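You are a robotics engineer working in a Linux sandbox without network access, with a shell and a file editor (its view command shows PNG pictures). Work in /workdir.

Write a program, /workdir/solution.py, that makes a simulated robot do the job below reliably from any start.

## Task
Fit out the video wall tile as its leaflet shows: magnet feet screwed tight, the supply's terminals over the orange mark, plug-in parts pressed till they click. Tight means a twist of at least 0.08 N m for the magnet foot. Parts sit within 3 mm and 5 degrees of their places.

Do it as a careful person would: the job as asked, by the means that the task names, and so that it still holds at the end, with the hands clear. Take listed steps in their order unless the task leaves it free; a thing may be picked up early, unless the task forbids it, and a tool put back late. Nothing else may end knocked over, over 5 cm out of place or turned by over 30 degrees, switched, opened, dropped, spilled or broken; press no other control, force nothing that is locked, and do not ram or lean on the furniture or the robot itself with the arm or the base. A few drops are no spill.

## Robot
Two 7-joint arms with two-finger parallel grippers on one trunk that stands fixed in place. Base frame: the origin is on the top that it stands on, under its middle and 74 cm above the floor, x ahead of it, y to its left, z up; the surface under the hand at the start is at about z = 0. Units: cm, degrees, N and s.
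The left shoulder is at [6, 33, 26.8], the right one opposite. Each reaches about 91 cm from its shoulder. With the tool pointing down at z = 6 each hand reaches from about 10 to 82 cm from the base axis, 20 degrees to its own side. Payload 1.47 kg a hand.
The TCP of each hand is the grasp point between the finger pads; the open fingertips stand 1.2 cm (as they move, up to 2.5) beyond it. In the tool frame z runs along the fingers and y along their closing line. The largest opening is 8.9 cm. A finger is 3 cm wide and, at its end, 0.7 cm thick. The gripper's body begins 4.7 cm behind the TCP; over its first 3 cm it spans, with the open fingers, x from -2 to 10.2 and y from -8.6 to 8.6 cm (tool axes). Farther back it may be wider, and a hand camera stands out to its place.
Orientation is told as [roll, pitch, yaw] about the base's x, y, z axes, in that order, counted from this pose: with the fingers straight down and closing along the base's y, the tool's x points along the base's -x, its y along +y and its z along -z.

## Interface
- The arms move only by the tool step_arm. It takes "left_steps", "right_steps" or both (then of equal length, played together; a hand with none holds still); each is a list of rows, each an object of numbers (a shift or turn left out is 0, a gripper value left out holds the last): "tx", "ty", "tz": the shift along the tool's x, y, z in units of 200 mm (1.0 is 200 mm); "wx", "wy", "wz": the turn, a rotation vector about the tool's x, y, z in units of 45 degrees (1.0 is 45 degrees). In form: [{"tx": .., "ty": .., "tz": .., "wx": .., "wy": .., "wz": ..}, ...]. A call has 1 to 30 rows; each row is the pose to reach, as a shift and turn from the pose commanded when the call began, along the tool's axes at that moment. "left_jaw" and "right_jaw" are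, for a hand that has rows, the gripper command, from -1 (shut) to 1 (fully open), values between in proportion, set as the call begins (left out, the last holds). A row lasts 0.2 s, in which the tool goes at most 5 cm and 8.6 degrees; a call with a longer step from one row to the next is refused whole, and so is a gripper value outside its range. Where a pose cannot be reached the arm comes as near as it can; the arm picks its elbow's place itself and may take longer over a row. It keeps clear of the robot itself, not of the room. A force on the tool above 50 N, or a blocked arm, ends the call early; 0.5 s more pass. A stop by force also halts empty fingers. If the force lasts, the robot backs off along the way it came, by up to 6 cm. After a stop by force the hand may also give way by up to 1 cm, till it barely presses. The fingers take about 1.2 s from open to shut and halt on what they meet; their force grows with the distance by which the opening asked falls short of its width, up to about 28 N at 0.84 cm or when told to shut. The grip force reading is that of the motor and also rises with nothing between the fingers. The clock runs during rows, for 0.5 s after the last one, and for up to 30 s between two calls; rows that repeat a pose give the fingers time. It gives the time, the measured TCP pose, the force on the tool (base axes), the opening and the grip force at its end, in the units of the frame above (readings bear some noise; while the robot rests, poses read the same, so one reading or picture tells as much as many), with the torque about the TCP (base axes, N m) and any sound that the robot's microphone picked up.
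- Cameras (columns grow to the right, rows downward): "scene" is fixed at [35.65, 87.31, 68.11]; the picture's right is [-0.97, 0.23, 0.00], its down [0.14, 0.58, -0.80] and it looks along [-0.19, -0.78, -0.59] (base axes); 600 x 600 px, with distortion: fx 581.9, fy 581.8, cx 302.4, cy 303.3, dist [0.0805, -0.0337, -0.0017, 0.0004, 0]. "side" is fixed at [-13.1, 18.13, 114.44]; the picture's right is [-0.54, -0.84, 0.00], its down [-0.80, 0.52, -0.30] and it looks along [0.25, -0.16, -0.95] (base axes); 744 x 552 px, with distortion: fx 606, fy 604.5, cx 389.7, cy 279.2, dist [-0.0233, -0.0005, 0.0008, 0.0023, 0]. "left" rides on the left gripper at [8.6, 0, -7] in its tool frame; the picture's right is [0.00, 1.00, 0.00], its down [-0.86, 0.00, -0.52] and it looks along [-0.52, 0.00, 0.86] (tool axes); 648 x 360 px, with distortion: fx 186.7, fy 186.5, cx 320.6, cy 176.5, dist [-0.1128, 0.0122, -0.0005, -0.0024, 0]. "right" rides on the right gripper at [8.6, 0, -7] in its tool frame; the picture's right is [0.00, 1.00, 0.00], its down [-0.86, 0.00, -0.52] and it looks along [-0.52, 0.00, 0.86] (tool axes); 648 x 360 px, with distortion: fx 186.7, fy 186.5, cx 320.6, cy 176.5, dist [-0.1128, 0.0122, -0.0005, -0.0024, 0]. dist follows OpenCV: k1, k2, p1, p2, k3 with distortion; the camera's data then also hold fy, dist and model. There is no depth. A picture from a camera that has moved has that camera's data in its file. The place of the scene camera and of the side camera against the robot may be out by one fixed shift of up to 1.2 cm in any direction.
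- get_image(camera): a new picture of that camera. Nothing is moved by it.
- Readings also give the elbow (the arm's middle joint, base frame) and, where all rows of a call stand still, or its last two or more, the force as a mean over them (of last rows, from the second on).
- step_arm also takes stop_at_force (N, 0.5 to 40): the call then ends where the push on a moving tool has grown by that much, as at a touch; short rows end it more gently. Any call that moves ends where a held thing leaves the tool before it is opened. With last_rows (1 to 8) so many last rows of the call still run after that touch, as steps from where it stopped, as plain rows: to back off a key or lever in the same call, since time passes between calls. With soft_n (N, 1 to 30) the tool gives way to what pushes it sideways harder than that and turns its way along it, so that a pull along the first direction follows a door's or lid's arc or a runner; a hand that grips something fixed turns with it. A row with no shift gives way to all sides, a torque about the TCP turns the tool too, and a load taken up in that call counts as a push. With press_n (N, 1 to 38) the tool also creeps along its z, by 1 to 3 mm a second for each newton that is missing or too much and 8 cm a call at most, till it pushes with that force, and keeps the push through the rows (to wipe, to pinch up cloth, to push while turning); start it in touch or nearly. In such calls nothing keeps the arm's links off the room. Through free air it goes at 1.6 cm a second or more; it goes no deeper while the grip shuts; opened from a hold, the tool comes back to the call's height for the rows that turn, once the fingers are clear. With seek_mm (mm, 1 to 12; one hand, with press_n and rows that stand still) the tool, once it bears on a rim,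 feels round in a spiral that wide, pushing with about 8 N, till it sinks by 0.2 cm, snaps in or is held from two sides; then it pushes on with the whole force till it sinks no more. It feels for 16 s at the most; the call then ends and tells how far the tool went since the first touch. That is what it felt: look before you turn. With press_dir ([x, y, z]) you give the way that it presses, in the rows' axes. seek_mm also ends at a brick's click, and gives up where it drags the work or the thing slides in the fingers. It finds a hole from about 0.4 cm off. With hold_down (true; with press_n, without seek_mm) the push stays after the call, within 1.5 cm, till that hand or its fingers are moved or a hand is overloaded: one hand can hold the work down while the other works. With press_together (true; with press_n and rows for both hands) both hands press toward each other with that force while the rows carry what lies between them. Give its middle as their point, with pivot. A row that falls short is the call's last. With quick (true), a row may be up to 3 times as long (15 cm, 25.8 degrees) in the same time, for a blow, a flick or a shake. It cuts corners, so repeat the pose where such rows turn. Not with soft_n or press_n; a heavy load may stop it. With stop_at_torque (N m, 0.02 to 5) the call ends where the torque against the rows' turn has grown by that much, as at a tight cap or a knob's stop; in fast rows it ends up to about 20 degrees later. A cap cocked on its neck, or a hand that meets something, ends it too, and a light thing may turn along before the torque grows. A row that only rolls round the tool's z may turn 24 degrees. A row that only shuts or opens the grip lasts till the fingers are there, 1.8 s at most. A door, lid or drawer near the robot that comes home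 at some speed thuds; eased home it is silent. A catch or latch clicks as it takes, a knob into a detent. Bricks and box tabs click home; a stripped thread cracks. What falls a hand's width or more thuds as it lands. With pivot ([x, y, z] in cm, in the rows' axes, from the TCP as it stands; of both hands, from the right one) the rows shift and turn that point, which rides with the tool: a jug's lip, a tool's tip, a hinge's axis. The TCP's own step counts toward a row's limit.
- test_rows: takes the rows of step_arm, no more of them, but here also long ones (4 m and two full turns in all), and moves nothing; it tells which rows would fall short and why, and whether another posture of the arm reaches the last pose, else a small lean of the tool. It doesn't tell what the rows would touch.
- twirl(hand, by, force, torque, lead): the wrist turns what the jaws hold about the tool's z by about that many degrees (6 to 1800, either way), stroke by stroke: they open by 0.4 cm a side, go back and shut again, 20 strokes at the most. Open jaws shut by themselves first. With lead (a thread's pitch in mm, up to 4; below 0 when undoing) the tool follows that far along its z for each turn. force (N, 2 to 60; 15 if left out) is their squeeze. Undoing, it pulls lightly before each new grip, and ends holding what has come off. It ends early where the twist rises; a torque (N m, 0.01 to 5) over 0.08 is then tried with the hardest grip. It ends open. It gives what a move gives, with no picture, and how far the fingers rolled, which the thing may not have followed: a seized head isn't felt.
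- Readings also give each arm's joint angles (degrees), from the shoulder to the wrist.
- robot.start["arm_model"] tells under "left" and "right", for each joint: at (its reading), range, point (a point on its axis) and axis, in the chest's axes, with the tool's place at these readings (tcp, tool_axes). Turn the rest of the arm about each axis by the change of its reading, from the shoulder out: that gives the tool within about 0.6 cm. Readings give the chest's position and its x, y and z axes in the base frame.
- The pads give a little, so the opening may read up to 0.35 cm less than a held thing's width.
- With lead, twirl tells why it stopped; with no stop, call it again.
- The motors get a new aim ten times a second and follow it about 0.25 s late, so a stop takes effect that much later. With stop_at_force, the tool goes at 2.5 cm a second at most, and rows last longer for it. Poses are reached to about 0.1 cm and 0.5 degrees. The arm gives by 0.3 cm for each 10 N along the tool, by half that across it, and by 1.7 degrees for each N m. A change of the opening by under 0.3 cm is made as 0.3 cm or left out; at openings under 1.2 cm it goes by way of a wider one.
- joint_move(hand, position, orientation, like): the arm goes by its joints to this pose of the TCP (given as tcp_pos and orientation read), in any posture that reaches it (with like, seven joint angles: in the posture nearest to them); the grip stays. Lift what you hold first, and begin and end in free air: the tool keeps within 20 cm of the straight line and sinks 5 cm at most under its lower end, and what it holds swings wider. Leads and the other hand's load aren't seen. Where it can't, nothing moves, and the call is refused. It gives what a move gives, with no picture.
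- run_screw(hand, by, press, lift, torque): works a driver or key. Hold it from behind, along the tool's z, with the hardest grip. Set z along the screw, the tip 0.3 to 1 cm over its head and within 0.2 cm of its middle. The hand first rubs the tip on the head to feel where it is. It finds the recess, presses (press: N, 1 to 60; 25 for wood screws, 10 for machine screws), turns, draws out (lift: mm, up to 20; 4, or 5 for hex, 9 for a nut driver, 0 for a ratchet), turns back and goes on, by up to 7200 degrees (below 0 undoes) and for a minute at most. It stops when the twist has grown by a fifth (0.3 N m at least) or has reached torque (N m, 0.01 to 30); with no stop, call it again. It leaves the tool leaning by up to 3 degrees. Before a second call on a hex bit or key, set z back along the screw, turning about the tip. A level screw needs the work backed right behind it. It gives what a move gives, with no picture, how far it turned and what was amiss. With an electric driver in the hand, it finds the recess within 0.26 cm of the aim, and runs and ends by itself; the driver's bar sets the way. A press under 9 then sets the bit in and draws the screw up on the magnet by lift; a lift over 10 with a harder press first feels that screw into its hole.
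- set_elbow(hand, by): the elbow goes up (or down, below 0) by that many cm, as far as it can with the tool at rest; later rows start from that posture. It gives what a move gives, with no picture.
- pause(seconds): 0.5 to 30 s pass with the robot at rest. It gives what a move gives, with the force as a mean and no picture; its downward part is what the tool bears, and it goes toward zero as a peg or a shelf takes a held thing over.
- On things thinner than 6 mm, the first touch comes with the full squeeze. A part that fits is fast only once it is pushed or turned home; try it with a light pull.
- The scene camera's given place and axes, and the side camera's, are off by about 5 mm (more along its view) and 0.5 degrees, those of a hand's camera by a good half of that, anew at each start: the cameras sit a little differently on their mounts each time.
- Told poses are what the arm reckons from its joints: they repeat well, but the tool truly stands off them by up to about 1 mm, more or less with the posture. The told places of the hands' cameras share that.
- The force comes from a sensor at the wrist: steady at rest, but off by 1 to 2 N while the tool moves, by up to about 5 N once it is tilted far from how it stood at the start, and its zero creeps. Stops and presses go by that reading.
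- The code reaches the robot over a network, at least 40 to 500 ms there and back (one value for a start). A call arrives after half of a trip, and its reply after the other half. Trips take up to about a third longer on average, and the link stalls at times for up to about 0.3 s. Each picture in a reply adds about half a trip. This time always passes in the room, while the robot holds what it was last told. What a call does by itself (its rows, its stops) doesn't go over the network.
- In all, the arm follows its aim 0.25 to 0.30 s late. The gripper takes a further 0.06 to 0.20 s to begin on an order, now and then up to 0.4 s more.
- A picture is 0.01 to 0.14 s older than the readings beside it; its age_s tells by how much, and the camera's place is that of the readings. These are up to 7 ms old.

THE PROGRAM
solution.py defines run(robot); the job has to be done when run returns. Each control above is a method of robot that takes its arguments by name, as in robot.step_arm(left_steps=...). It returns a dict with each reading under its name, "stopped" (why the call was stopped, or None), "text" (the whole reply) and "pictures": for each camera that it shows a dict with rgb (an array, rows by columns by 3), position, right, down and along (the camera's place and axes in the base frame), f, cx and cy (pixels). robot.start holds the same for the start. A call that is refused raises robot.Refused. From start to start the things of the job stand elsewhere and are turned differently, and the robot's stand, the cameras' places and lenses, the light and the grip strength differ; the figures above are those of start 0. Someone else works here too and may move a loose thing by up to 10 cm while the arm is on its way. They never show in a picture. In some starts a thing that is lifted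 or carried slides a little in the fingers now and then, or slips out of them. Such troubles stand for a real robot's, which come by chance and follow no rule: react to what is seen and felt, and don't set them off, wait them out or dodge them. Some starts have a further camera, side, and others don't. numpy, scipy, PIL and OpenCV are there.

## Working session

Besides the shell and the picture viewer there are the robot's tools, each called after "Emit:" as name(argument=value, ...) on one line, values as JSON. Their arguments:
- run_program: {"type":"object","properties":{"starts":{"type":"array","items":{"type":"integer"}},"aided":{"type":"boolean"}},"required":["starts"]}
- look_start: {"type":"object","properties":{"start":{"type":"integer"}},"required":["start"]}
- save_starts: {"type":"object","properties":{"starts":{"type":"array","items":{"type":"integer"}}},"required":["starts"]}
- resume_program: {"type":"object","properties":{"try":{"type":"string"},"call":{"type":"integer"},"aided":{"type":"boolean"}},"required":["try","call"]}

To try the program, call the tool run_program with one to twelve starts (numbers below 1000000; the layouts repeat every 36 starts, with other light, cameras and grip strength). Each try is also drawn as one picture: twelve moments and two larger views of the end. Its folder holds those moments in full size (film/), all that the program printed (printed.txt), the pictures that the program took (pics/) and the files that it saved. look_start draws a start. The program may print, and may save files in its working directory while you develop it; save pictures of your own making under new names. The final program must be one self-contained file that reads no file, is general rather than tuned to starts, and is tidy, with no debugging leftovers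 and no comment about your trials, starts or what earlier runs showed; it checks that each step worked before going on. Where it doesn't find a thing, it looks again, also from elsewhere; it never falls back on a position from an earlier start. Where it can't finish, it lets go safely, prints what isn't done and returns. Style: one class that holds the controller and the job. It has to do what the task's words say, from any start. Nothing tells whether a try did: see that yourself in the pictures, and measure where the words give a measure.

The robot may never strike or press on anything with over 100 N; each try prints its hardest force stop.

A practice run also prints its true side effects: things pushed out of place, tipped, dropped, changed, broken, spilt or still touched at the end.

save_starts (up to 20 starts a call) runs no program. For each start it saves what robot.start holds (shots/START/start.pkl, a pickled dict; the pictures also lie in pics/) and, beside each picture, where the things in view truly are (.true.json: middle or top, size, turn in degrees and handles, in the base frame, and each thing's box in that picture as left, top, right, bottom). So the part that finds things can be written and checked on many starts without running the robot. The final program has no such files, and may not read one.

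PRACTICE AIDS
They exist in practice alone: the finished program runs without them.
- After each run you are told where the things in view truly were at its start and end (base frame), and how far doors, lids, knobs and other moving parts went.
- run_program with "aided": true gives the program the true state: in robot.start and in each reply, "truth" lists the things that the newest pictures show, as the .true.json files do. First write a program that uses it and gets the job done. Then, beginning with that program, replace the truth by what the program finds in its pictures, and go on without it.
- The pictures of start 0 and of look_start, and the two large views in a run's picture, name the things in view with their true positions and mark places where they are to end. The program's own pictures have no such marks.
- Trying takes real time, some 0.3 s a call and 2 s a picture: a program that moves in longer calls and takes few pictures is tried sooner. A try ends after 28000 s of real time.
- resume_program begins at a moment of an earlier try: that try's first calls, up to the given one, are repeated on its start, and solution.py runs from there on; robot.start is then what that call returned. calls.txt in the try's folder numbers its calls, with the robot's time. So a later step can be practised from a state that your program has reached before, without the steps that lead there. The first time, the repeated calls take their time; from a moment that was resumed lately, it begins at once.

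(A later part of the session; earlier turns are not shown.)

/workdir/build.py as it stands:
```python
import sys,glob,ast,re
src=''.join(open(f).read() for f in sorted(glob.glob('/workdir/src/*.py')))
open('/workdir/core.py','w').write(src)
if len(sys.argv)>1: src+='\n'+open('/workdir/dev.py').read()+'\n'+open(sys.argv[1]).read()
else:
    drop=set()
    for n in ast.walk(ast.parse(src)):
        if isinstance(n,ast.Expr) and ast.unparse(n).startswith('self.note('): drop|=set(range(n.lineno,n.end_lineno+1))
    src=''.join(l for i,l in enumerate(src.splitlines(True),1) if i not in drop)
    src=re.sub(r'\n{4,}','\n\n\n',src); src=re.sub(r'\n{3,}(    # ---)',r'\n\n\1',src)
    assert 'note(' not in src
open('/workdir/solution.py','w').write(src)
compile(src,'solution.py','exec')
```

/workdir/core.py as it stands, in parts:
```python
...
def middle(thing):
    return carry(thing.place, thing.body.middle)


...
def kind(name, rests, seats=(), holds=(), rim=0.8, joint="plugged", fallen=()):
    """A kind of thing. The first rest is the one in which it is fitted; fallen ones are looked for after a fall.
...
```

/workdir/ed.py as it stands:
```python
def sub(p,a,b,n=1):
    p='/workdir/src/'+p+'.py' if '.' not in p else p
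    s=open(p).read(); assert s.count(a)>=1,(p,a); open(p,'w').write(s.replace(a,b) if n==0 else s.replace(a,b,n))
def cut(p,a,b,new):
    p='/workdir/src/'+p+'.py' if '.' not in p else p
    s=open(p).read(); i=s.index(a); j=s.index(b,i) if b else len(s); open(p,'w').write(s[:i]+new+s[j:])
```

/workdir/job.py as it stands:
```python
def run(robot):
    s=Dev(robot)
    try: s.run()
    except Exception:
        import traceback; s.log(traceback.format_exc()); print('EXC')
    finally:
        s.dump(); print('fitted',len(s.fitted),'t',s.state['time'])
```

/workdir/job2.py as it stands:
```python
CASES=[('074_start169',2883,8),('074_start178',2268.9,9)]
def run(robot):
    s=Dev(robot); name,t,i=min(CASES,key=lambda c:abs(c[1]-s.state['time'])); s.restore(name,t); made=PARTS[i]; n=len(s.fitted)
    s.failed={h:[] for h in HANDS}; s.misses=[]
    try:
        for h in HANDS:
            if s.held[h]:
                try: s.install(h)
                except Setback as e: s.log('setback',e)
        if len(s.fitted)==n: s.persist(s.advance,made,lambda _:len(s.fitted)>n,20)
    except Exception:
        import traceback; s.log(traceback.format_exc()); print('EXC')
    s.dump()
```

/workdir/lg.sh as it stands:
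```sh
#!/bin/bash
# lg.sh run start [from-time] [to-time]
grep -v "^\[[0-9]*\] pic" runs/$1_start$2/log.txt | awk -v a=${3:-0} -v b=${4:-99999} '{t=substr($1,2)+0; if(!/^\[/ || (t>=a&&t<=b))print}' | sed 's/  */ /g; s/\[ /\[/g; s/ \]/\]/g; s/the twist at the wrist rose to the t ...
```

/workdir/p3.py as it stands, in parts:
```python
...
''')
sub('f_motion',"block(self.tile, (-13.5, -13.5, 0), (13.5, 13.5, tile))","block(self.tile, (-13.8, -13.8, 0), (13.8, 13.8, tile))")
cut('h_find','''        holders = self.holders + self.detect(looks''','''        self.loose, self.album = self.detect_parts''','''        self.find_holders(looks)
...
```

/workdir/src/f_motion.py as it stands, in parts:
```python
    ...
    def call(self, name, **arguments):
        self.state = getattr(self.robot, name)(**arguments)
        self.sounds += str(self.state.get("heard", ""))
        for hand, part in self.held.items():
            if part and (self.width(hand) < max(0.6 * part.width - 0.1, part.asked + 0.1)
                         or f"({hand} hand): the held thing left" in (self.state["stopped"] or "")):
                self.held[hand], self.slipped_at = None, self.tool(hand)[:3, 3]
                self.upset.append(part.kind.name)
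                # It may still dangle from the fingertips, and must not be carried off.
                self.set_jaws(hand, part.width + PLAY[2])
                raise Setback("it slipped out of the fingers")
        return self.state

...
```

```bash
cd /workdir && cat > e7.py <<'EOF'
from ed import *
sub('f_motion','''                self.upset.append(part.kind.name)
                # It may still''','''                self.upset.append(part.kind.name)
                if np.linalg.norm(middle(part) - self.slipped_at * (1, 1, 0)) < 5:
                    part.like, part.traced = 1.3, True
                    self.loose.append(part)
                # It may still''')
EOF
python3 e7.py && cat dev.py | head -120; cat cn.py; python3 cn.py 074 179 1579; python3 cn.py 074 171 530; ./lg.sh 074 171 500 600
```

```text
import pickle,io,time as _time
REG=[o for k,n in zip(PARTS+HOLDERS,[128, 160, 94, 104, 168, 66, 66, 128, 94, 190, 0, 0]) for o in [k,k.body,*k.rests,*k.fallen,*[r.body for r in k.rests+k.fallen],*k.seats,*[None]*n]]
IDS={id(o):i+1 for i,o in enumerate(REG) if o is not None}
np.set_printoptions(precision=2,suppress=True,linewidth=170)
class Dev(TileFitter):
    def __init__(s,robot):
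        s.pics=[]; s.np=0; super().__init__(robot)
    def snap(s,cam,tag=''):
        r=s.robot.get_image(camera=cam); p=r['pictures'][cam]
        s.dump_pics(); s.np+=1; s.pics.append(dict(p,tag=tag,cam=cam,truth=r.get('truth'),rd={k:v for k,v in s.state.items() if k not in('pictures','truth')}))
        return p
    tag=''
    def log(s,*w):
        with open('log.txt','a') as f: print(f"[{s.state['time']:.0f}]",*w,file=f)
    def note(s,*w):
        s.log(*[np.round(x,2) if isinstance(x,(float,np.floating,tuple)) else x for x in w])
    def take_picture(s,h):
        import sys
        f=sys._getframe(2); tag=f.f_code.co_name
        if tag in('look_at',): tag=f.f_back.f_code.co_name
        s.call('pause',seconds=.5); p=s.snap(h,tag)
        s.pics[-1].update(mount=s.cameras[h].mount,gain=s.cameras[h].gain,tile=s.tile,leaflet=s.leaflet,held={a:(b.kind.name,b.in_hand) for a,b in s.held.items() if b},fitted=[(t.kind.name,t.place) for t in s.fitted],holders=[(t.kind.name,t.place) for t in s.holders])
        s.log('pic',s.np-1,tag,h[0])
        for a,b in s.held.items():
            T=[t for t in s.pics[-1]['truth'] or [] if b and t['name']==b.kind.name]
            if T:
                E=s.tool(a)@b.in_hand; c=carry(E,b.body.middle); t=min(T,key=lambda t:np.linalg.norm(t['centre']-c))
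                s.note('TRUE',a,(t['centre']-c)@s.tool(a)[:3,:3],'tilt',t['tilt'],np.degrees(np.arccos(min(1,E[2,2]))))
        return p['rgb']
    verbose=False
    def call(s,name,**a):
        try: r=super().call(name,**a)
        except Setback:
            s.log('  LOST in',name,[s.tool(h)[:3,3] for h in HANDS],s.state['stopped'],s.state.get('heard')); raise
        extra={k:v for k,v in r.items() if not k.startswith(('left_','right_','chest','stop')) and 'joints allow' not in k and 'head pan' not in k and k not in('time','text','pictures','truth')}
        if r['stopped'] and 'as was asked' not in r['stopped'] and name!='twirl' or s.verbose or set(extra)-{'fingers rolled','strokes'} and extra.get('heard')!='snap':
            h=a.get('hand') or ('left' if 'left_steps' in a else 'right')
            s.log('  >',name,h[0],*[f'{k}={v}' for k,v in a.items() if not k.endswith('steps') and k not in('hand','like','position','orientation')],'tcp',s.tool(h)[:3,3],'F',s.force(h),'mean',r.get(h+'_mean force'),'M',np.array(r[h+'_moment']),'w',s.width(h),'|',(r['stopped'] or '').split('; the commanded')[0].replace('the force on the tool ',''),extra or '')
        return r
    states=[]
    def keep(s,tag):
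        f=io.BytesIO(); P=pickle.Pickler(f); P.persistent_id=lambda o:IDS.get(id(o))
        for t in s.loose+s.fitted+s.holders+[b for b in s.held.values() if b]: t.view=None
        P.dump({k:getattr(s,k) for k in('slipped_at','searches','tile','leaflet','holders','loose','fitted','held','upset','phantoms','misses','failed','setbacks')}|{'cameras':{h:Record(**{**vars(c),'frames':[c.frames[0][:1,:1]]*8 if c.frames else [],'table':[]}) for h,c in s.cameras.items()}})
        s.states.append((s.state['time'],tag,f.getvalue()))
    def restore(s,run,at=None):
        L=pickle.load(open(f'/workdir/runs/{run}/states.pkl','rb')); t,tag,b=min(L,key=lambda e:abs(e[0]-(at or s.state['time'])))
        U=pickle.Unpickler(io.BytesIO(b)); U.persistent_load=lambda i:REG[i-1]; C=s.cameras; vars(s).update(U.load()); [setattr(s.cameras[h],'optics',C[h].optics) for h in HANDS]; s.log('restored',t,tag)
    def advance(s,made):
        s.keep('advance'); s.log('--',made.name); return super().advance(made)
    def install(s,h):
        s.keep('install'); return super().install(h)
    def dump(s):
        pickle.dump(s.states,open('states.pkl','wb')); s.dump_pics()
    def dump_pics(s):
        with open('pics.pkl','ab') as f:
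            for p in s.pics: pickle.dump(dict(p,rgb=cv2.imencode('.png',p['rgb'])[1]),f)
        s.pics=[]
    def goto(s,h,T,margin=0):
        q,ok=s.postures(h,T)
        c=s.clearance(h,q,s.obstacles())[0]
        if not ok[0] or c<margin: raise RuntimeError(('skip',h,T[:3,3],ok,c,q))
        r=s.travel(h,q[0],T)
        if not r: raise RuntimeError(('travel failed',h,T[:3,3]))
        return r
def down(x,y,z,yaw=0,pitch=0): return pose((x,y,z),rot('z',yaw)@rot('y',pitch)@DOWN)
import sys,pickle,re
run,s,t=sys.argv[1:4]
L=pickle.load(open(f'runs/{run}_start{s}/states.pkl','rb')); t0,tag,_=min(L,key=lambda e:abs(e[0]-float(t)))
C=open(f'runs/{run}_start{s}/calls.txt').read().splitlines()
rows=[(l,float(m.group(1))) for l in C for m in [re.search(r'(\d+\.?\d*) s\b',l)] if m]
i=min(range(len(rows)),key=lambda i:(abs(rows[i][1]-t0),-i)); print(t0,tag); [print('  ',r[0][:110]) for r in rows[i-1:i+2]]
1578.9 advance
   732 1577.3 s step_arm
   733 1578.9 s step_arm
   734 1581.1 s joint_move
514.2 advance
   131 512.5 s step_arm
   132 514.2 s step_arm
   133 516.1 s joint_move
[512] turned 2132.0 tight 
[512] at [-0.05 -0.04 0.06]
[514] foot fitted
[514] -- foot
[528] measured 0 [23.25 18.55 1.15] [1.67 1.67 0.89] 0.0
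[535] take right fit 1.96 3.46 [0.05 0.] 0.74 0.81 0.0
[545] tipped 60.1 None
[548] road 5 None None [5. 5. 5. 5. 5.]
[548] road 2 None None [6. 9.]
[552] > joint_move r tcp [20.82 15.63 2.77] F [-0.5 -2.7 3.] mean None M [-0.04 -0.07 -0.02] w 2.0 | stopped (right hand): passed its limit at 50 N (the readings are from
[552] no travel right True [65.1 10.7 -0. 122.15 0. 47.14 -114.9]
[552] foot: there is no free way for the arm
[554] road 8 [20. 60. 60. 60. 60. 60. 60. 60. 40. 0.] [6. 7. 7. 7. 7. 7. 7. 7. 6. 9.] [5. 5. 5. 5. 5. 5. 5. 5.]
[554] refused right [20.27 13.5 9.06] [115.1 34.1 -29. 156.2 16.6 -53.1 26.3] 72.29
[573] TRUE right [-0.06 -0.04 -0.02] tilt 1 0.42
[573] in hand [-0.04 -0.01] 7.88 0.57 0.55
[579] rim 0.07
[584] probe [0. 0.] [-0.07 -0.03] 0.25 0.25
```

```bash
cd /workdir && sed -i "1s/.*/CASES=[('074_start171',514.2,0),('074_start179',1578.9,7)]/" job2.py && python3 build.py job2.py && python3 -c "import ast;ast.parse(open('solution.py').read())"
```

```text
(no output)
```

Emit:
resume_program(try="074_start171", call=132, aided=true)

```text
start 171: the program ran to its end; ended at 827 s after 100 calls; force stops 0; side effects: none; picture: runs/077_start171/film.png
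truly, at the start (base frame, cm): power supply middle [11.2, -17.3, 1.5], turned -103.0 degrees; hub cover middle [38.4, -38.3, 1.5], turned 93.0 degrees; magnet foot middle [16.4, -5.5, 1.2], turned 20.0 degrees; magnet foot middle [23.1, 18.6, 1.2], turned 104.0 degrees; magnet foot middle [46.8, 17.4, 1.2], turned 169.0 degrees; magnet foot middle [6.7, 23.0, 1.2], turned 113.0 degrees; locating pin middle [25.6, 36.7, 0.6], turned 92.0 degrees; locating pin middle [16.4, 0.6, 0.7], turned 153.0 degrees; side lock middle [16.8, 13.9, 0.8], turned -79.0 degrees; side lock middle [16.9, 34.7, 0.8], turned -131.0 degrees; power inlet middle [46.5, -24.9, 1.4], turned 136.0 degrees; power outlet middle [21.4, -23.4, 1.4], turned -65.0 degrees; carrying handle middle [35.7, 23.9, 2.1], turned -89.0 degrees; hub board middle [34.9, -22.2, 0.9], turned -59.0 degrees; receiving card middle [54.8, -38.9, 0.8], turned 154.0 degrees; video wall tile middle [36.5, 1.0, 2.2], turned -90.0 degrees
truly, at the end (base frame, cm): power supply middle [11.2, -17.3, 1.5], turned -103.0 degrees; hub cover middle [38.4, -38.3, 1.5], turned 93.0 degrees; magnet foot middle [26.4, -9.1, 3.9], turned 178.0 degrees; magnet foot middle [28.9, -0.9, 3.4], turned -132.0 degrees; magnet foot middle [46.6, 11.1, 3.9], turned 156.0 degrees; magnet foot middle [26.4, 11.1, 3.9], turned 151.0 degrees; locating pin middle [25.6, 36.7, 0.6], turned 92.0 degrees; locating pin middle [16.4, 0.6, 0.7], turned 153.0 degrees; side lock middle [16.8, 13.9, 0.8], turned -79.0 degrees; side lock middle [16.9, 34.7, 0.8], turned -131.0 degrees; power inlet middle [46.5, -24.9, 1.4], turned 136.0 degrees; power outlet middle [21.4, -23.4, 1.4], turned -65.0 degrees; carrying handle middle [35.7, 23.9, 2.1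], turned -89.0 degrees; hub board middle [34.9, -22.2, 0.9], turned -59.0 degrees; receiving card middle [54.8, -38.9, 0.8], turned 154.0 degrees; video wall tile middle [36.5, 1.0, 2.2], turned -90.0 degrees
```

Emit:
resume_program(try="074_start179", call=733, aided=true)

```text
start 179: the program ran to its end; ended at 1646 s after 56 calls; force stops 0; side effects: none; picture: runs/078_start179/film.png
truly, at the start (base frame, cm): power supply middle [24.2, -41.0, 1.5], turned -153.0 degrees; hub cover middle [47.2, -50.9, 1.5], turned 94.0 degrees; magnet foot middle [14.1, -3.5, 1.2], turned -25.0 degrees; magnet foot middle [40.7, -2.6, 1.2], turned 19.0 degrees; magnet foot middle [45.8, -2.8, 1.2], turned 131.0 degrees; magnet foot middle [17.2, 9.0, 1.2], turned -60.0 degrees; locating pin middle [14.8, 18.7, 0.7], turned -179.0 degrees; locating pin middle [33.4, 19.9, 0.7], turned 115.0 degrees; side lock middle [40.8, 11.2, 1.6], turned -90.0 degrees; side lock middle [58.1, 11.8, 0.8], turned 115.0 degrees; power inlet middle [11.8, -46.5, 1.4], turned -110.0 degrees; power outlet middle [37.7, -52.1, 1.4], turned -80.0 degrees; carrying handle middle [46.9, 19.7, 0.7], turned 166.0 degrees; hub board middle [33.8, -65.7, 0.9], turned -165.0 degrees; receiving card middle [38.2, -40.3, 0.8], turned 62.0 degrees; lock holder middle [43.4, 8.0, 0.7], turned -90.0 degrees
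truly, at the end (base frame, cm): power supply middle [31.2, -19.0, 3.9], turned -90.0 degrees; hub cover middle [37.9, -19.1, 3.9], turned -90.0 degrees; magnet foot middle [26.3, -29.2, 3.9], turned 25.0 degrees; magnet foot middle [46.5, -9.0, 3.9], turned -2.0 degrees; magnet foot middle [26.3, -9.0, 3.9], turned 104.0 degrees; magnet foot middle [46.5, -29.2, 3.9], turned -144.0 degrees; locating pin middle [14.8, 18.7, 0.7], turned -179.0 degrees; locating pin middle [33.4, 19.9, 0.7], turned 115.0 degrees; side lock middle [36.4, -29.3, 3.7], turned -90.0 degrees; side lock middle [36.4, -8.9, 3.7], turned -90.0 degrees; power inlet middle [26.2, -14.5, 4.0], turned 85.0 degrees; power outlet middle [26.2, -23.7, 4.1], turned 56.0 degrees; carrying handle middle [46.9, 19.7, 0.7], turned 166.0 degrees; hub board middle [37.8, -19.1, 3.4], turned 90.0 degrees; receiving card middle [37.8, -19.1, 4.0], turned -90.0 degrees; video wall tile middle [36.4, -19.1, 2.2], turned -90.0 degrees
```

```bash
cd /workdir && ./lg.sh 077 171; ./lg.sh 078 179
```

```text
[514] restored 514.2 advance
[514] -- foot
[529] measured 0 [23.25 18.55 1.15] [1.75 1.74 0.97] 0.0
[536] take right fit 1.96 3.46 [0.06 0.] 0.73 0.8 0.0
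[546] tipped 60.2 None
[550] road 8 None None [5. 5. 5. 5. 5. 5. 5. 5.]
[550] road 2 [40. 0.] [14. 9.] [6. 13.]
[550] refused right [28.42 8.01 16.57] [117.6 44.4 -34.8 151.7 14.1 -61. 29.6] 104.15
[553] refused right [28.42 8.01 16.57] [94.02 18.3 -22.43 148.96 43.41 -21.39 -22.48] 52.08
[559] LOST in joint_move [array([37.58, 3.26, 13.63]), array([-32.58, 49.5 , 38.76])] None None
[559] foot: it slipped out of the fingers
[559] -- foot
[559] traced
[559] foot: it had to be searched for
[559] -- foot
[569] measured 0 [6.77 23.04 1.15] [1.62 1.31 0.93] 0.0
[594] take left move 1.96 3.46 [0.1 0.] 0.39 0.46 5.28
[602] tipped 0.2 None
[606] road 7 [60. 60. 60. 60. 60. 60. 60. 0.] [5. 5. 6. 7. 7. 7. 7. 7.] [3. 4. 4. 5. 5. 5. 5.]
[620] TRUE left [-0.12 -0.02 0.09] tilt 1 0.31
[620] in hand [-0. -0.01] 1.32 0.43 0.54
[625] rim 0.02
[630] probe [0. 0.] [-0.36 -0.03] 0.24 0.24
[630] at [0. 0. 0.46]
[642] top left 0.55
[824] turned 2152.0 tight 
[824] at [-0.01 0.09 0.13]
[827] foot fitted
[1578] restored 1578.9 advance
[1578] -- side lock
[1587] measured 0 [40.86 11.17 1.36] [1.6 1.54 1.53] TILTED 4.52
[1591] measured 0 [40.86 11.3 1.54] [1.46 1.45 1.19] 0.0
[1604] take right fit 1.6 3.1 [0.17 0.45] 0.91 0.81 1.86
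[1625] TRUE right [0.11 0.07 0.12] tilt 0 0.0
[1625] in hand [0.09 0.03] 1.54 0.76 0.78
[1631] rim 0.03
[1641] probe [0. 0.] [-0.11 0.11] 0.09 0.7
[1642] push [-5. -0.2 18.4] snap 0.15 [-0.07 -0.03] 2
[1643] at [-0.07 -0.03 -0.]
[1646] side lock fitted
```

```bash
cd /workdir && cp -r src src_bak11 && python3 build.py job.py
```

```text
(no output)
```

Emit:
run_program(starts=[180,181,182,183,184,185,186,187,188,189,190,191], aided=true)

```text
start 180: the program ran to its end; ended at 2362 s after 1273 calls; force stops 0; side effects: none; picture: runs/079_start180/film.png
truly, at the start (base frame, cm): power supply middle [3.6, -16.5, 1.5], turned 55.0 degrees; hub cover middle [27.8, -31.1, 1.5], turned -95.0 degrees; magnet foot middle [54.5, 21.3, 1.2], turned -119.0 degrees; magnet foot middle [8.3, 16.2, 1.2], turned -174.0 degrees; magnet foot middle [29.8, 23.0, 1.2], turned -123.0 degrees; magnet foot middle [13.2, 16.2, 1.2], turned -156.0 degrees; locating pin middle [17.2, 34.8, 0.7], turned 54.0 degrees; locating pin middle [10.6, 24.3, 0.7], turned -157.0 degrees; side lock middle [46.0, 33.7, 0.8], turned -79.0 degrees; side lock middle [13.2, 1.1, 0.8], turned -3.0 degrees; power inlet middle [39.2, -37.2, 1.4], turned -96.0 degrees; power outlet middle [40.0, -26.7, 1.4], turned 93.0 degrees; carrying handle middle [34.1, 34.1, 0.7], turned -15.0 degrees; hub board middle [60.3, -36.9, 0.9], turned -52.0 degrees; receiving card middle [38.5, -48.6, 0.8], turned 37.0 degrees; narrow led module middle [40.1, 60.0, 6.4], turned -90.0 degrees
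truly, at the end (base frame, cm): power supply middle [26.2, -4.0, 3.9], turned -90.0 degrees; hub cover middle [32.9, -4.0, 3.9], turned -90.0 degrees; magnet foot middle [41.6, -14.1, 3.9], turned 12.0 degrees; magnet foot middle [21.3, 6.1, 3.9], turned 162.0 degrees; magnet foot middle [21.4, -14.1, 3.9], turned 108.0 degrees; magnet foot middle [41.5, 6.1, 3.9], turned -110.0 degrees; locating pin middle [42.0, 1.2, 4.1], turned 149.0 degrees; locating pin middle [42.0, -9.2, 4.1], turned -166.0 degrees; side lock middle [31.4, 6.2, 3.7], turned 90.0 degrees; side lock middle [31.5, -14.2, 3.7], turned 90.0 degrees; power inlet middle [21.3, 0.6, 4.0], turned 25.0 degrees; power outlet middle [21.3, -8.6, 4.0], turned -42.0 degrees; carrying handle middle [38.5, -4.0, 4.7], turned 90.0 degrees; hub board middle [32.9, -4.0, 3.4], turned -90.0 degrees; receiving card middle [32.9, -4.0, 4.1], turned -89.0 degrees; narrow led module middle [34.7, 60.0, 6.4], turned -90.0 degrees
fitted 15 t 2361.4

start 181: the program ran to its end; ended at 2121 s after 1094 calls; force stops 0; side effects: none; picture: runs/079_start181/film.png
truly, at the start (base frame, cm): power supply middle [27.8, -46.0, 1.5], turned -37.0 degrees; hub cover middle [14.5, -61.7, 1.5], turned 131.0 degrees; magnet foot middle [7.3, -12.3, 1.2], turned -171.0 degrees; magnet foot middle [44.7, -7.3, 1.2], turned -31.0 degrees; magnet foot middle [0.0, -10.5, 1.2], turned -20.0 degrees; magnet foot middle [25.7, 16.9, 1.2], turned 65.0 degrees; locating pin middle [1.6, -22.2, 0.7], turned -111.0 degrees; locating pin middle [13.8, -26.7, 0.7], turned 45.0 degrees; side lock middle [33.1, 15.6, 0.8], turned -114.0 degrees; side lock middle [32.4, -6.8, 0.8], turned 11.0 degrees;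 power inlet middle [35.9, -55.3, 1.4], turned 96.0 degrees; power outlet middle [28.6, -55.3, 1.4], turned 115.0 degrees; carrying handle middle [57.4, 7.6, 0.7], turned 80.0 degrees; hub board middle [34.2, -66.2, 0.9], turned 123.0 degrees; receiving card middle [46.8, -64.9, 0.8], turned 31.0 degrees; lock holder middle [38.5, 3.0, 0.7], turned -90.0 degrees
truly, at the end (base frame, cm): power supply middle [26.2, -24.1, 3.9], turned -90.0 degrees; hub cover middle [32.9, -24.1, 3.9], turned 90.0 degrees; magnet foot middle [21.3, -34.1, 3.9], turned -141.0 degrees; magnet foot middle [21.4, -13.9, 3.9], turned 130.0 degrees; magnet foot middle [41.5, -34.1, 3.9], turned -164.0 degrees; magnet foot middle [41.6, -13.9, 3.9], turned -86.0 degrees; locating pin middle [42.0, -29.2, 4.1], turned 7.0 degrees; locating pin middle [42.1, -18.8, 4.1], turned -15.0 degrees; side lock middle [31.5, -13.8, 3.7], turned -90.0 degrees; side lock middle [31.4, -34.2, 3.7], turned -90.0 degrees; power inlet middle [21.3, -19.4, 4.0], turned 35.0 degrees; power outlet middle [21.2, -28.6, 4.0], turned -125.0 degrees; carrying handle middle [38.5, -24.0, 4.7], turned 90.0 degrees; hub board middle [32.9, -24.0, 3.4], turned 90.0 degrees; receiving card middle [32.8, -24.0, 4.0], turned 90.0 degrees; pillar base middle [29.0, 59.0, 2.1], turned -90.0 degrees
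fitted 15 t 2121.4

start 182: the program ran to its end; ended at 2332 s after 1242 calls; force stops 0; side effects: none; picture: runs/079_start182/film.png
truly, at the start (base frame, cm): power supply middle [41.0, -56.2, 1.5], turned -45.0 degrees; hub cover middle [27.4, -33.9, 1.5], turned -57.0 degrees; magnet foot middle [7.9, 21.7, 1.2], turned -114.0 degrees; magnet foot middle [57.7, 17.6, 1.2], turned -58.0 degrees; magnet foot middle [11.8, -1.0, 1.2], turned -176.0 degrees; magnet foot middle [16.5, 1.6, 1.2], turned 114.0 degrees; locating pin middle [20.0, 5.4, 0.7], turned -170.0 degrees; locating pin middle [33.0, 8.3, 0.7], turned -64.0 degrees; side lock middle [39.5, 31.7, 0.8], turned -99.0 degrees; side lock middle [18.9, 21.6, 0.8], turned -42.0 degrees; power inlet middle [59.9, -37.5, 1.4], turned -8.0 degrees; power outlet middle [51.9, -46.1, 1.4], turned -175.0 degrees; carrying handle middle [43.7, 23.3, 0.7], turned -2.0 degrees; hub board middle [13.7, -48.3, 0.9], turned 176.0 degrees; receiving card middle [44.2, -35.3, 0.8], turned 108.0 degrees; lock holder middle [42.2, 14.1, 0.7], turned -86.0 degrees
truly, at the end (base frame, cm): power supply middle [31.2, -9.1, 3.9], turned -90.0 degrees; hub cover middle [37.9, -9.0, 3.9], turned -90.0 degrees; magnet foot middle [46.5, -19.2, 3.9], turned -120.0 degrees; magnet foot middle [46.6, 1.0, 3.9], turned -32.0 degrees; magnet foot middle [26.3, -19.2, 3.9], turned -157.0 degrees; magnet foot middle [26.4, 1.0, 3.9], turned 148.0 degrees; locating pin middle [47.0, -14.2, 4.1], turned -166.0 degrees; locating pin middle [47.0, -3.9, 4.1], turned -158.0 degrees; side lock middle [36.4, -19.3, 3.7], turned 90.0 degrees; side lock middle [36.5, 1.1, 3.7], turned -90.0 degrees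; power inlet middle [26.2, -4.5, 4.0], turned 37.0 degrees; power outlet middle [26.2, -13.7, 4.0], turned -45.0 degrees; carrying handle middle [43.4, -9.1, 4.7], turned -90.0 degrees; hub board middle [37.8, -9.1, 3.4], turned 90.0 degrees; receiving card middle [37.8, -9.0, 4.1], turned -91.0 degrees; narrow led module middle [28.9, 55.0, 6.4], turned -90.0 degrees
fitted 15 t 2332.2

start 183: the program ran to its end; ended at 2327 s after 1130 calls; force stops 0; side effects: none; picture: runs/079_start183/film.png
truly, at the start (base frame, cm): power supply middle [20.2, -49.0, 1.5], turned -14.0 degrees; hub cover middle [38.3, -42.5, 1.5], turned 99.0 degrees; magnet foot middle [11.1, 20.0, 1.2], turned 120.0 degrees; magnet foot middle [8.8, -12.2, 1.2], turned 58.0 degrees; magnet foot middle [15.9, -28.1, 1.2], turned -113.0 degrees; magnet foot middle [20.0, -23.2, 1.2], turned 114.0 degrees; locating pin middle [18.8, 4.8, 0.7], turned -115.0 degrees; locating pin middle [42.5, 23.3, 0.7], turned -115.0 degrees; side lock middle [59.6, 9.0, 0.8], turned -88.0 degrees; side lock middle [11.8, -1.6, 0.8], turned -103.0 degrees; power inlet middle [52.3, -47.0, 1.4], turned -56.0 degrees; power outlet middle [22.3, -59.3, 1.4], turned 112.0 degrees; carrying handle middle [15.9, -14.4, 0.7], turned -96.0 degrees; hub board middle [64.7, -50.7, 0.9], turned -5.0 degrees; receiving card middle [50.5, -61.0, 0.8], turned 32.0 degrees; tile leaflet middle [62.4, -19.0, 13.3], turned -90.0 degrees
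truly, at the end (base frame, cm): power supply middle [31.2, -19.0, 3.9], turned -90.0 degrees; hub cover middle [37.9, -19.0, 3.9], turned -90.0 degrees; magnet foot middle [26.4, -8.9, 3.9], turned 167.0 degrees; magnet foot middle [26.3, -29.1, 3.9], turned -174.0 degrees; magnet foot middle [46.5, -29.1, 3.9], turned -64.0 degrees; magnet foot middle [46.6, -8.9, 3.9], turned -75.0 degrees; locating pin middle [47.1, -13.8, 4.1], turned -5.0 degrees; locating pin middle [47.0, -24.2, 4.1], turned -177.0 degrees; side lock middle [36.4, -29.2, 3.7], turned 90.0 degrees; side lock middle [36.5, -8.8, 3.7], turned -90.0 degrees; power inlet middle [26.3, -14.4, 4.0], turned -147.0 degrees; power outlet middle [26.3, -23.6, 4.0], turned -22.0 degrees; carrying handle middle [43.5, -19.0, 4.7], turned 90.0 degrees; hub board middle [37.9, -19.0, 3.4], turned -90.0 degrees; receiving card middle [37.9, -19.0, 4.0], turned 90.0 degrees; narrow led module middle [28.9, 45.0, 6.4], turned -90.0 degrees
fitted 15 t 2326.5

start 184: the program ran to its end; ended at 2347 s after 1290 calls; force stops 0; side effects: none; picture: runs/079_start184/film.png
truly, at the start (base frame, cm): power supply middle [26.2, -33.6, 1.5], turned -89.0 degrees; hub cover middle [35.6, -34.0, 1.5], turned -76.0 degrees; magnet foot middle [31.4, 7.9, 1.2], turned 159.0 degrees; magnet foot middle [3.2, 9.0, 1.2], turned 174.0 degrees; magnet foot middle [10.5, -13.6, 1.2], turned -19.0 degrees; magnet foot middle [26.4, 31.7, 1.2], turned 58.0 degrees; locating pin middle [13.0, 11.6, 0.7], turned -108.0 degrees; locating pin middle [15.8, 6.9, 0.7], turned 38.0 degrees; side lock middle [41.3, 9.2, 0.8], turned 71.0 degrees; side lock middle [31.7, 28.3, 0.8], turned -2.0 degrees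; power inlet middle [7.8, -21.3, 1.4], turned 69.0 degrees; power outlet middle [5.1, -15.9, 1.4], turned -10.0 degrees; carrying handle middle [40.6, 31.5, 0.7], turned 23.0 degrees; hub board middle [13.8, -48.7, 0.9], turned 105.0 degrees; receiving card middle [33.5, -53.2, 0.8], turned -86.0 degrees; tile leaflet middle [56.7, -10.4, 13.3], turned -89.0 degrees
truly, at the end (base frame, cm): power supply middle [26.3, -9.0, 3.9], turned -90.0 degrees; hub cover middle [32.9, -9.0, 3.9], turned -90.0 degrees; magnet foot middle [41.6, -19.1, 3.9], turned -118.0 degrees; magnet foot middle [21.4, -19.1, 3.9], turned -80.0 degrees; magnet foot middle [21.4, 1.1, 3.9], turned 178.0 degrees; magnet foot middle [41.6, 1.1, 3.9], turned 52.0 degrees; locating pin middle [42.1, -3.8, 4.1], turned -178.0 degrees; locating pin middle [42.1, -14.2, 4.1], turned -7.0 degrees; side lock middle [31.5, -19.2, 3.7], turned 90.0 degrees; side lock middle [31.5, 1.2, 3.7], turned 90.0 degrees; power inlet middle [21.3, -4.4, 4.0], turned 145.0 degrees; power outlet middle [21.3, -13.6, 4.0], turned 170.0 degrees; carrying handle middle [38.5, -9.0, 4.7], turned 90.0 degrees; receiving card middle [32.9, -9.0, 4.0], turned 90.0 degrees; narrow led module middle [23.9, 55.0, 6.4], turned -90.0 degrees; narrow led module middle [29.3, 55.0, 6.4], turned -90.0 degrees
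fitted 15 t 2346.7

start 185: the program ran to its end; ended at 2789 s after 1305 calls; force stops 1, the hardest at 50 N; side effects: none; picture: runs/079_start185/film.png
truly, at the start (base frame, cm): power supply middle [40.2, -59.0, 1.5], turned 163.0 degrees; hub cover middle [38.7, -41.7, 1.5], turned -87.0 degrees; magnet foot middle [16.1, 14.0, 1.2], turned 54.0 degrees; magnet foot middle [30.0, 21.6, 1.2], turned 78.0 degrees; magnet foot middle [13.3, -5.6, 1.2], turned 123.0 degrees; magnet foot middle [17.2, -11.9, 1.2], turned 13.0 degrees; locating pin middle [15.8, -17.1, 0.7], turned 9.0 degrees; locating pin middle [36.2, -1.2, 0.7], turned -75.0 degrees; side lock middle [43.8, -2.0, 0.8], turned 176.0 degrees; side lock middle [56.3, 20.6, 0.8], turned 161.0 degrees; power inlet middle [15.3, -44.7, 1.4], turned -113.0 degrees; power outlet middle [47.5, -38.9, 1.4], turned 127.0 degrees; carrying handle middle [59.7, 8.6, 0.7], turned 139.0 degrees; hub board middle [30.6, -43.3, 0.9], turned 89.0 degrees; receiving card middle [17.0, -64.4, 0.8], turned -136.0 degrees; lock holder middle [43.5, 8.0, 0.7], turned -90.0 degrees
truly, at the end (base frame, cm): power supply middle [31.2, -19.0, 3.9], turned -90.0 degrees; hub cover middle [37.9, -19.0, 3.9], turned -90.0 degrees; magnet foot middle [26.4, -8.9, 3.9], turned -45.0 degrees; magnet foot middle [46.5, -29.1, 3.9], turned -13.0 degrees; magnet foot middle [26.3, -29.1, 3.9], turned -169.0 degrees; magnet foot middle [46.6, -8.9, 3.9], turned -132.0 degrees; locating pin middle [47.0, -24.2, 4.1], turned -169.0 degrees; locating pin middle [47.1, -13.8, 4.1], turned 170.0 degrees; side lock middle [36.4, -29.2, 3.7], turned 90.0 degrees; side lock middle [36.5, -8.8,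 3.7], turned 90.0 degrees; power inlet middle [26.3, -14.4, 4.0], turned -8.0 degrees; power outlet middle [26.3, -23.6, 4.0], turned -112.0 degrees; carrying handle middle [43.5, -19.0, 4.7], turned 90.0 degrees; hub board middle [37.9, -19.0, 3.4], turned 90.0 degrees; receiving card middle [37.9, -19.0, 4.1], turned -91.0 degrees; narrow led module middle [28.9, 45.0, 6.4], turned -90.0 degrees
fitted 15 t 2789.3

start 186: the program ran to its end; ended at 1678 s after 649 calls; force stops 0; side effects: none; picture: runs/079_start186/film.png
truly, at the start (base frame, cm): power supply middle [16.5, -56.8, 1.5], turned -159.0 degrees; hub cover middle [42.7, -53.1, 1.5], turned -84.0 degrees; magnet foot middle [7.0, -12.3, 1.2], turned -96.0 degrees; magnet foot middle [9.3, -21.5, 1.2], turned 51.0 degrees; magnet foot middle [19.0, -1.1, 1.2], turned -106.0 degrees; magnet foot middle [41.1, 14.7, 1.2], turned 147.0 degrees; locating pin middle [40.6, -11.7, 0.7], turned -45.0 degrees; locating pin middle [40.8, 8.2, 0.7], turned -69.0 degrees; side lock middle [40.9, 1.2, 1.6], turned -90.0 degrees; side lock middle [36.2, 10.9, 0.8], turned 13.0 degrees; power inlet middle [59.1, -59.5, 1.4], turned 111.0 degrees; power outlet middle [34.3, -61.4, 1.4], turned -119.0 degrees; carrying handle middle [58.1, 2.7, 0.7], turned -137.0 degrees; hub board middle [32.2, -52.2, 0.9], turned -85.0 degrees; receiving card middle [49.6, -65.6, 0.8], turned -127.0 degrees; lock holder middle [43.5, -2.0, 0.7], turned -90.0 degrees
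truly, at the end (base frame, cm): power supply middle [16.5, -56.8, 1.5], turned -159.0 degrees; hub cover middle [42.7, -53.1, 1.5], turned -84.0 degrees; magnet foot middle [26.3, -39.0, 3.9], turned 46.0 degrees; magnet foot middle [26.3, -18.8, 3.9], turned 18.0 degrees; magnet foot middle [51.9, -38.4, 0.9], turned -35.0 degrees; magnet foot middle [46.5, -18.9, 3.9], turned 112.0 degrees; locating pin middle [40.6, -11.7, 0.7], turned -45.0 degrees; locating pin middle [40.8, 8.2, 0.7], turned -69.0 degrees; side lock middle [40.9, 1.2, 1.6], turned -90.0 degrees; side lock middle [36.2, 10.9, 0.8], turned 13.0 degrees; power inlet middle [59.1, -59.5, 1.4], turned 111.0 degrees; power outlet middle [34.3, -61.4, 1.4], turned -119.0 degrees; carrying handle middle [58.1, 2.7, 0.7], turned -137.0 degrees; hub board middle [32.2, -52.2, 0.9], turned -85.0 degrees; receiving card middle [49.6, -65.6, 0.8], turned -127.0 degrees; corner post middle [37.3, 72.0, 7.5], turned -90.0 degrees
fitted 3 t 1677.7

start 187: the program ran to its end; ended at 2276 s after 1065 calls; force stops 2, the hardest at 50 N; side effects: none; picture: runs/079_start187/film.png
truly, at the start (base frame, cm): power supply middle [27.8, -34.4, 1.5], turned 111.0 degrees; hub cover middle [16.5, -21.6, 1.5], turned -71.0 degrees; magnet foot middle [31.7, 33.2, 1.2], turned -144.0 degrees; magnet foot middle [54.2, 20.8, 1.2], turned -85.0 degrees; magnet foot middle [13.8, 1.0, 1.2], turned 174.0 degrees; magnet foot middle [40.1, 7.0, 1.2], turned 53.0 degrees; locating pin middle [15.1, -3.3, 0.7], turned -164.0 degrees; locating pin middle [46.0, 8.1, 0.7], turned 99.0 degrees; side lock middle [17.1, 9.0, 0.8], turned 150.0 degrees; side lock middle [58.9, 24.8, 0.8],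 turned -94.0 degrees; power inlet middle [38.3, -52.7, 1.4], turned -107.0 degrees; power outlet middle [32.4, -50.9, 1.4], turned -154.0 degrees; carrying handle middle [45.0, 32.7, 0.7], turned -162.0 degrees; hub board middle [22.2, -56.7, 0.9], turned 12.0 degrees; receiving card middle [36.5, -30.4, 0.8], turned -80.0 degrees; video wall tile middle [36.5, -9.0, 2.2], turned -90.0 degrees
truly, at the end (base frame, cm): power supply middle [31.2, -8.9, 3.9], turned -90.0 degrees; hub cover middle [37.9, -8.9, 3.9], turned -90.0 degrees; magnet foot middle [46.6, 1.1, 3.9], turned -138.0 degrees; magnet foot middle [26.4, -19.1, 3.9], turned 174.0 degrees; magnet foot middle [26.4, 1.1, 3.9], turned 30.0 degrees; magnet foot middle [46.6, -19.1, 3.9], turned 61.0 degrees; locating pin middle [47.0, -3.8, 4.1], turned -9.0 degrees; locating pin middle [47.1, -14.2, 4.1], turned 170.0 degrees; side lock middle [36.5, 1.2, 3.7], turned -90.0 degrees; side lock middle [36.5, -19.2, 3.7], turned 90.0 degrees; power inlet middle [26.3, -4.4, 4.0], turned -11.0 degrees; power outlet middle [26.3, -13.6, 4.0], turned 12.0 degrees; carrying handle middle [43.5, -9.0, 4.7], turned 90.0 degrees; hub board middle [37.9, -9.0, 3.4], turned 90.0 degrees; receiving card middle [37.9, -9.0, 4.1], turned -90.0 degrees; narrow led module middle [28.9, 55.0, 6.4], turned -90.0 degrees
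fitted 15 t 2275.8

start 188: the program ran to its end; ended at 2067 s after 1075 calls; force stops 0; side effects: none; picture: runs/079_start188/film.png
truly, at the start (base frame, cm): power supply middle [28.3, -62.1, 1.5], turned -17.0 degrees; hub cover middle [36.2, -40.4, 1.5], turned -88.0 degrees; magnet foot middle [16.4, -12.0, 1.2], turned -12.0 degrees; magnet foot middle [57.8, 8.4, 1.2], turned 137.0 degrees; magnet foot middle [37.5, 3.1, 1.2], turned -24.0 degrees; magnet foot middle [27.4, 1.8, 1.2], turned 77.0 degrees; locating pin middle [25.6, 26.3, 0.7], turned 119.0 degrees; locating pin middle [19.6, 2.5, 0.7], turned -65.0 degrees; side lock middle [15.8, 20.9, 0.8], turned -109.0 degrees; side lock middle [47.1, 2.9, 0.8], turned -174.0 degrees; power inlet middle [18.7, -45.3, 1.4], turned 93.0 degrees; power outlet middle [30.1, -34.9, 1.4], turned 4.0 degrees; carrying handle middle [42.7, 27.2, 0.7], turned -3.0 degrees; hub board middle [46.4, -37.0, 0.9], turned 71.0 degrees; receiving card middle [44.3, -54.8, 0.8], turned -40.0 degrees; lock holder middle [43.5, 13.0, 0.7], turned -90.0 degrees
truly, at the end (base frame, cm): power supply middle [31.2, -14.1, 3.9], turned -90.0 degrees; hub cover middle [37.9, -14.0, 3.9], turned -90.0 degrees; magnet foot middle [46.6, -3.9, 3.9], turned -109.0 degrees; magnet foot middle [26.4, -24.1, 3.9], turned 57.0 degrees; magnet foot middle [46.6, -24.1, 3.9], turned -91.0 degrees; magnet foot middle [26.4, -3.9, 3.9], turned 84.0 degrees; locating pin middle [47.1, -8.8, 4.1], turned -173.0 degrees; locating pin middle [47.1, -19.2, 4.1], turned -6.0 degrees; side lock middle [36.5, -3.8, 3.7], turned -90.0 degrees; side lock middle [36.5, -24.2, 3.7], turned 90.0 degrees; power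 inlet middle [26.3, -9.4, 4.0], turned -118.0 degrees; power outlet middle [26.3, -18.6, 4.0], turned 94.0 degrees; carrying handle middle [43.5, -14.0, 4.7], turned 90.0 degrees; hub board middle [37.9, -14.0, 3.4], turned 90.0 degrees; receiving card middle [37.9, -14.0, 4.1], turned -90.0 degrees; narrow led module middle [28.9, 50.0, 6.4], turned -90.0 degrees
fitted 15 t 2066.8

start 189: the program ran to its end; ended at 3143 s after 1522 calls; force stops 0; side effects: none; picture: runs/079_start189/film.png
truly, at the start (base frame, cm): power supply middle [6.1, -55.9, 1.5], turned 115.0 degrees; hub cover middle [39.7, -56.1, 1.5], turned -2.0 degrees; magnet foot middle [15.2, -40.3, 1.2], turned -130.0 degrees; magnet foot middle [12.0, -23.6, 1.2], turned 96.0 degrees; magnet foot middle [25.9, 2.1, 1.0], turned 3.0 degrees; magnet foot middle [32.3, 7.3, 1.2], turned 151.0 degrees; locating pin middle [27.4, -19.2, 0.7], turned 9.0 degrees; locating pin middle [11.5, -5.2, 0.7], turned 29.0 degrees; side lock middle [5.6, -16.3, 0.8], turned -141.0 degrees; side lock middle [22.3, 6.3, 0.8], turned -89.0 degrees; power inlet middle [39.7, -71.4, 1.4], turned 90.0 degrees; power outlet middle [57.1, -64.4, 1.4], turned -12.0 degrees; carrying handle middle [49.5, -9.3, 0.9], turned -63.0 degrees; hub board middle [18.0, -56.8, 0.9], turned -69.0 degrees; receiving card middle [23.1, -83.9, 0.8], turned 69.0 degrees; lock holder middle [38.5, -7.0, 0.7], turned -90.0 degrees
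truly, at the end (base frame, cm): power supply middle [26.2, -33.9, 3.9], turned -90.0 degrees; hub cover middle [32.8, -34.0, 3.9], turned 90.0 degrees; magnet foot middle [41.5, -44.1, 3.9], turned -39.0 degrees; magnet foot middle [21.3, -44.0, 3.9], turned 136.0 degrees; magnet foot middle [21.4, -23.8, 3.9], turned -26.0 degrees; magnet foot middle [41.6, -23.9, 3.9], turned -50.0 degrees; locating pin middle [42.0, -39.2, 4.1], turned -171.0 degrees; locating pin middle [42.0, -28.8, 4.1], turned 167.0 degrees; side lock middle [31.4, -44.1, 3.7], turned -89.0 degrees; side lock middle [31.5, -23.7, 3.7], turned 90.0 degrees; power inlet middle [21.3, -29.3, 4.0], turned -105.0 degrees; power outlet middle [21.2, -38.5, 4.0], turned 123.0 degrees; carrying handle middle [38.5, -34.0, 4.7], turned -90.0 degrees; hub board middle [32.9, -33.9, 3.4], turned -90.0 degrees; receiving card middle [32.8, -34.0, 4.0], turned -90.0 degrees; post holder middle [35.5, 67.0, 1.4], turned -90.0 degrees
fitted 15 t 3143.3

start 190: the program ran to its end; ended at 2252 s after 1291 calls; force stops 0; side effects: none; picture: runs/079_start190/film.png
truly, at the start (base frame, cm): power supply middle [19.5, -15.5, 1.5], turned 19.0 degrees; hub cover middle [39.5, -12.5, 1.5], turned -160.0 degrees; magnet foot middle [16.8, 43.7, 1.2], turned -115.0 degrees; magnet foot middle [42.8, 28.4, 1.2], turned -28.0 degrees; magnet foot middle [48.9, 49.6, 1.2], turned 140.0 degrees; magnet foot middle [13.4, 18.2, 1.2], turned 53.0 degrees; locating pin middle [16.6, -2.0, 0.7], turned -109.0 degrees; locating pin middle [22.3, 55.4, 0.7], turned 132.0 degrees; side lock middle [17.5, 26.6, 0.8], turned 65.0 degrees; side lock middle [63.5, 35.8, 0.8], turned 174.0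 degrees; power inlet middle [58.8, -16.9, 1.4], turned 65.0 degrees; power outlet middle [24.8, -41.0, 1.4], turned 85.0 degrees; carrying handle middle [49.4, 41.2, 0.7], turned -88.0 degrees; hub board middle [59.5, -31.9, 0.9], turned -175.0 degrees; receiving card middle [43.6, -25.5, 0.8], turned -14.0 degrees; tile leaflet middle [62.7, 9.3, 13.3], turned -90.0 degrees
truly, at the end (base frame, cm): power supply middle [31.2, 11.1, 3.9], turned -90.0 degrees; hub cover middle [37.9, 11.1, 3.9], turned -90.0 degrees; magnet foot middle [46.6, 21.2, 3.9], turned -106.0 degrees; magnet foot middle [46.6, 1.0, 3.9], turned 177.0 degrees; magnet foot middle [26.4, 1.0, 3.9], turned 177.0 degrees; magnet foot middle [26.4, 21.2, 3.9], turned 75.0 degrees; locating pin middle [47.1, 16.2, 4.2], turned 179.0 degrees; locating pin middle [47.1, 5.9, 4.1], turned 27.0 degrees; side lock middle [36.5, 0.9, 3.7], turned 90.0 degrees; side lock middle [36.5, 21.3, 3.7], turned -90.0 degrees; power inlet middle [26.3, 15.7, 4.0], turned -40.0 degrees; power outlet middle [26.3, 6.5, 4.0], turned -155.0 degrees; carrying handle middle [43.5, 11.1, 4.7], turned 90.0 degrees; receiving card middle [37.9, 11.0, 4.0], turned -90.0 degrees; narrow led module middle [28.9, 75.0, 6.4], turned -90.0 degrees; narrow led module middle [34.3, 75.0, 6.4], turned -90.0 degrees
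fitted 15 t 2252.1

start 191: the program ran to its end; ended at 2157 s after 1082 calls; force stops 0; side effects: none; picture: runs/079_start191/film.png
truly, at the start (base frame, cm): power supply middle [24.7, -38.8, 1.5], turned -14.0 degrees; hub cover middle [43.3, -42.1, 1.5], turned -81.0 degrees; magnet foot middle [33.9, 22.5, 1.2], turned 129.0 degrees; magnet foot middle [15.7, 18.2, 1.2], turned -80.0 degrees; magnet foot middle [56.6, 9.9, 1.2], turned -77.0 degrees; magnet foot middle [17.4, -18.9, 1.2], turned -20.0 degrees; locating pin middle [16.6, -25.7, 0.7], turned -99.0 degrees; locating pin middle [32.6, -1.5, 0.7], turned 32.0 degrees; side lock middle [42.3, 22.7, 0.8], turned 144.0 degrees; side lock middle [10.6, -11.1, 0.8], turned 101.0 degrees; power inlet middle [12.7, -43.7, 1.4], turned -166.0 degrees; power outlet middle [41.0, -53.5, 1.4], turned -112.0 degrees; carrying handle middle [53.8, 19.0, 0.7], turned 115.0 degrees; hub board middle [29.5, -65.1, 0.9], turned -158.0 degrees; receiving card middle [52.3, -59.4, 0.8], turned 102.0 degrees; tile leaflet middle [62.6, -21.2, 13.3], turned -89.0 degrees
truly, at the end (base frame, cm): power supply middle [31.2, -19.1, 3.9], turned -90.0 degrees; hub cover middle [37.9, -19.1, 3.9], turned -90.0 degrees; magnet foot middle [46.6, -8.9, 3.9], turned 135.0 degrees; magnet foot middle [26.4, -8.9, 3.9], turned -98.0 degrees; magnet foot middle [46.5, -29.1, 3.9], turned 2.0 degrees; magnet foot middle [26.3, -29.1, 3.9], turned 33.0 degrees; locating pin middle [47.1, -13.8, 4.1], turned -170.0 degrees; locating pin middle [47.0, -24.2, 4.1], turned -4.0 degrees; side lock middle [36.5, -8.8, 3.7], turned -90.0 degrees; side lock middle [36.4, -29.2, 3.7], turned -90.0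 degrees; power inlet middle [26.3, -14.4, 4.0], turned -47.0 degrees; power outlet middle [26.3, -23.6, 4.0], turned 38.0 degrees; carrying handle middle [43.5, -19.0, 4.7], turned 90.0 degrees; hub board middle [37.9, -19.0, 3.4], turned -90.0 degrees; receiving card middle [37.9, -19.1, 4.0], turned -90.0 degrees; narrow led module middle [28.9, 45.0, 6.4], turned -90.0 degrees
fitted 15 t 2156.9
```

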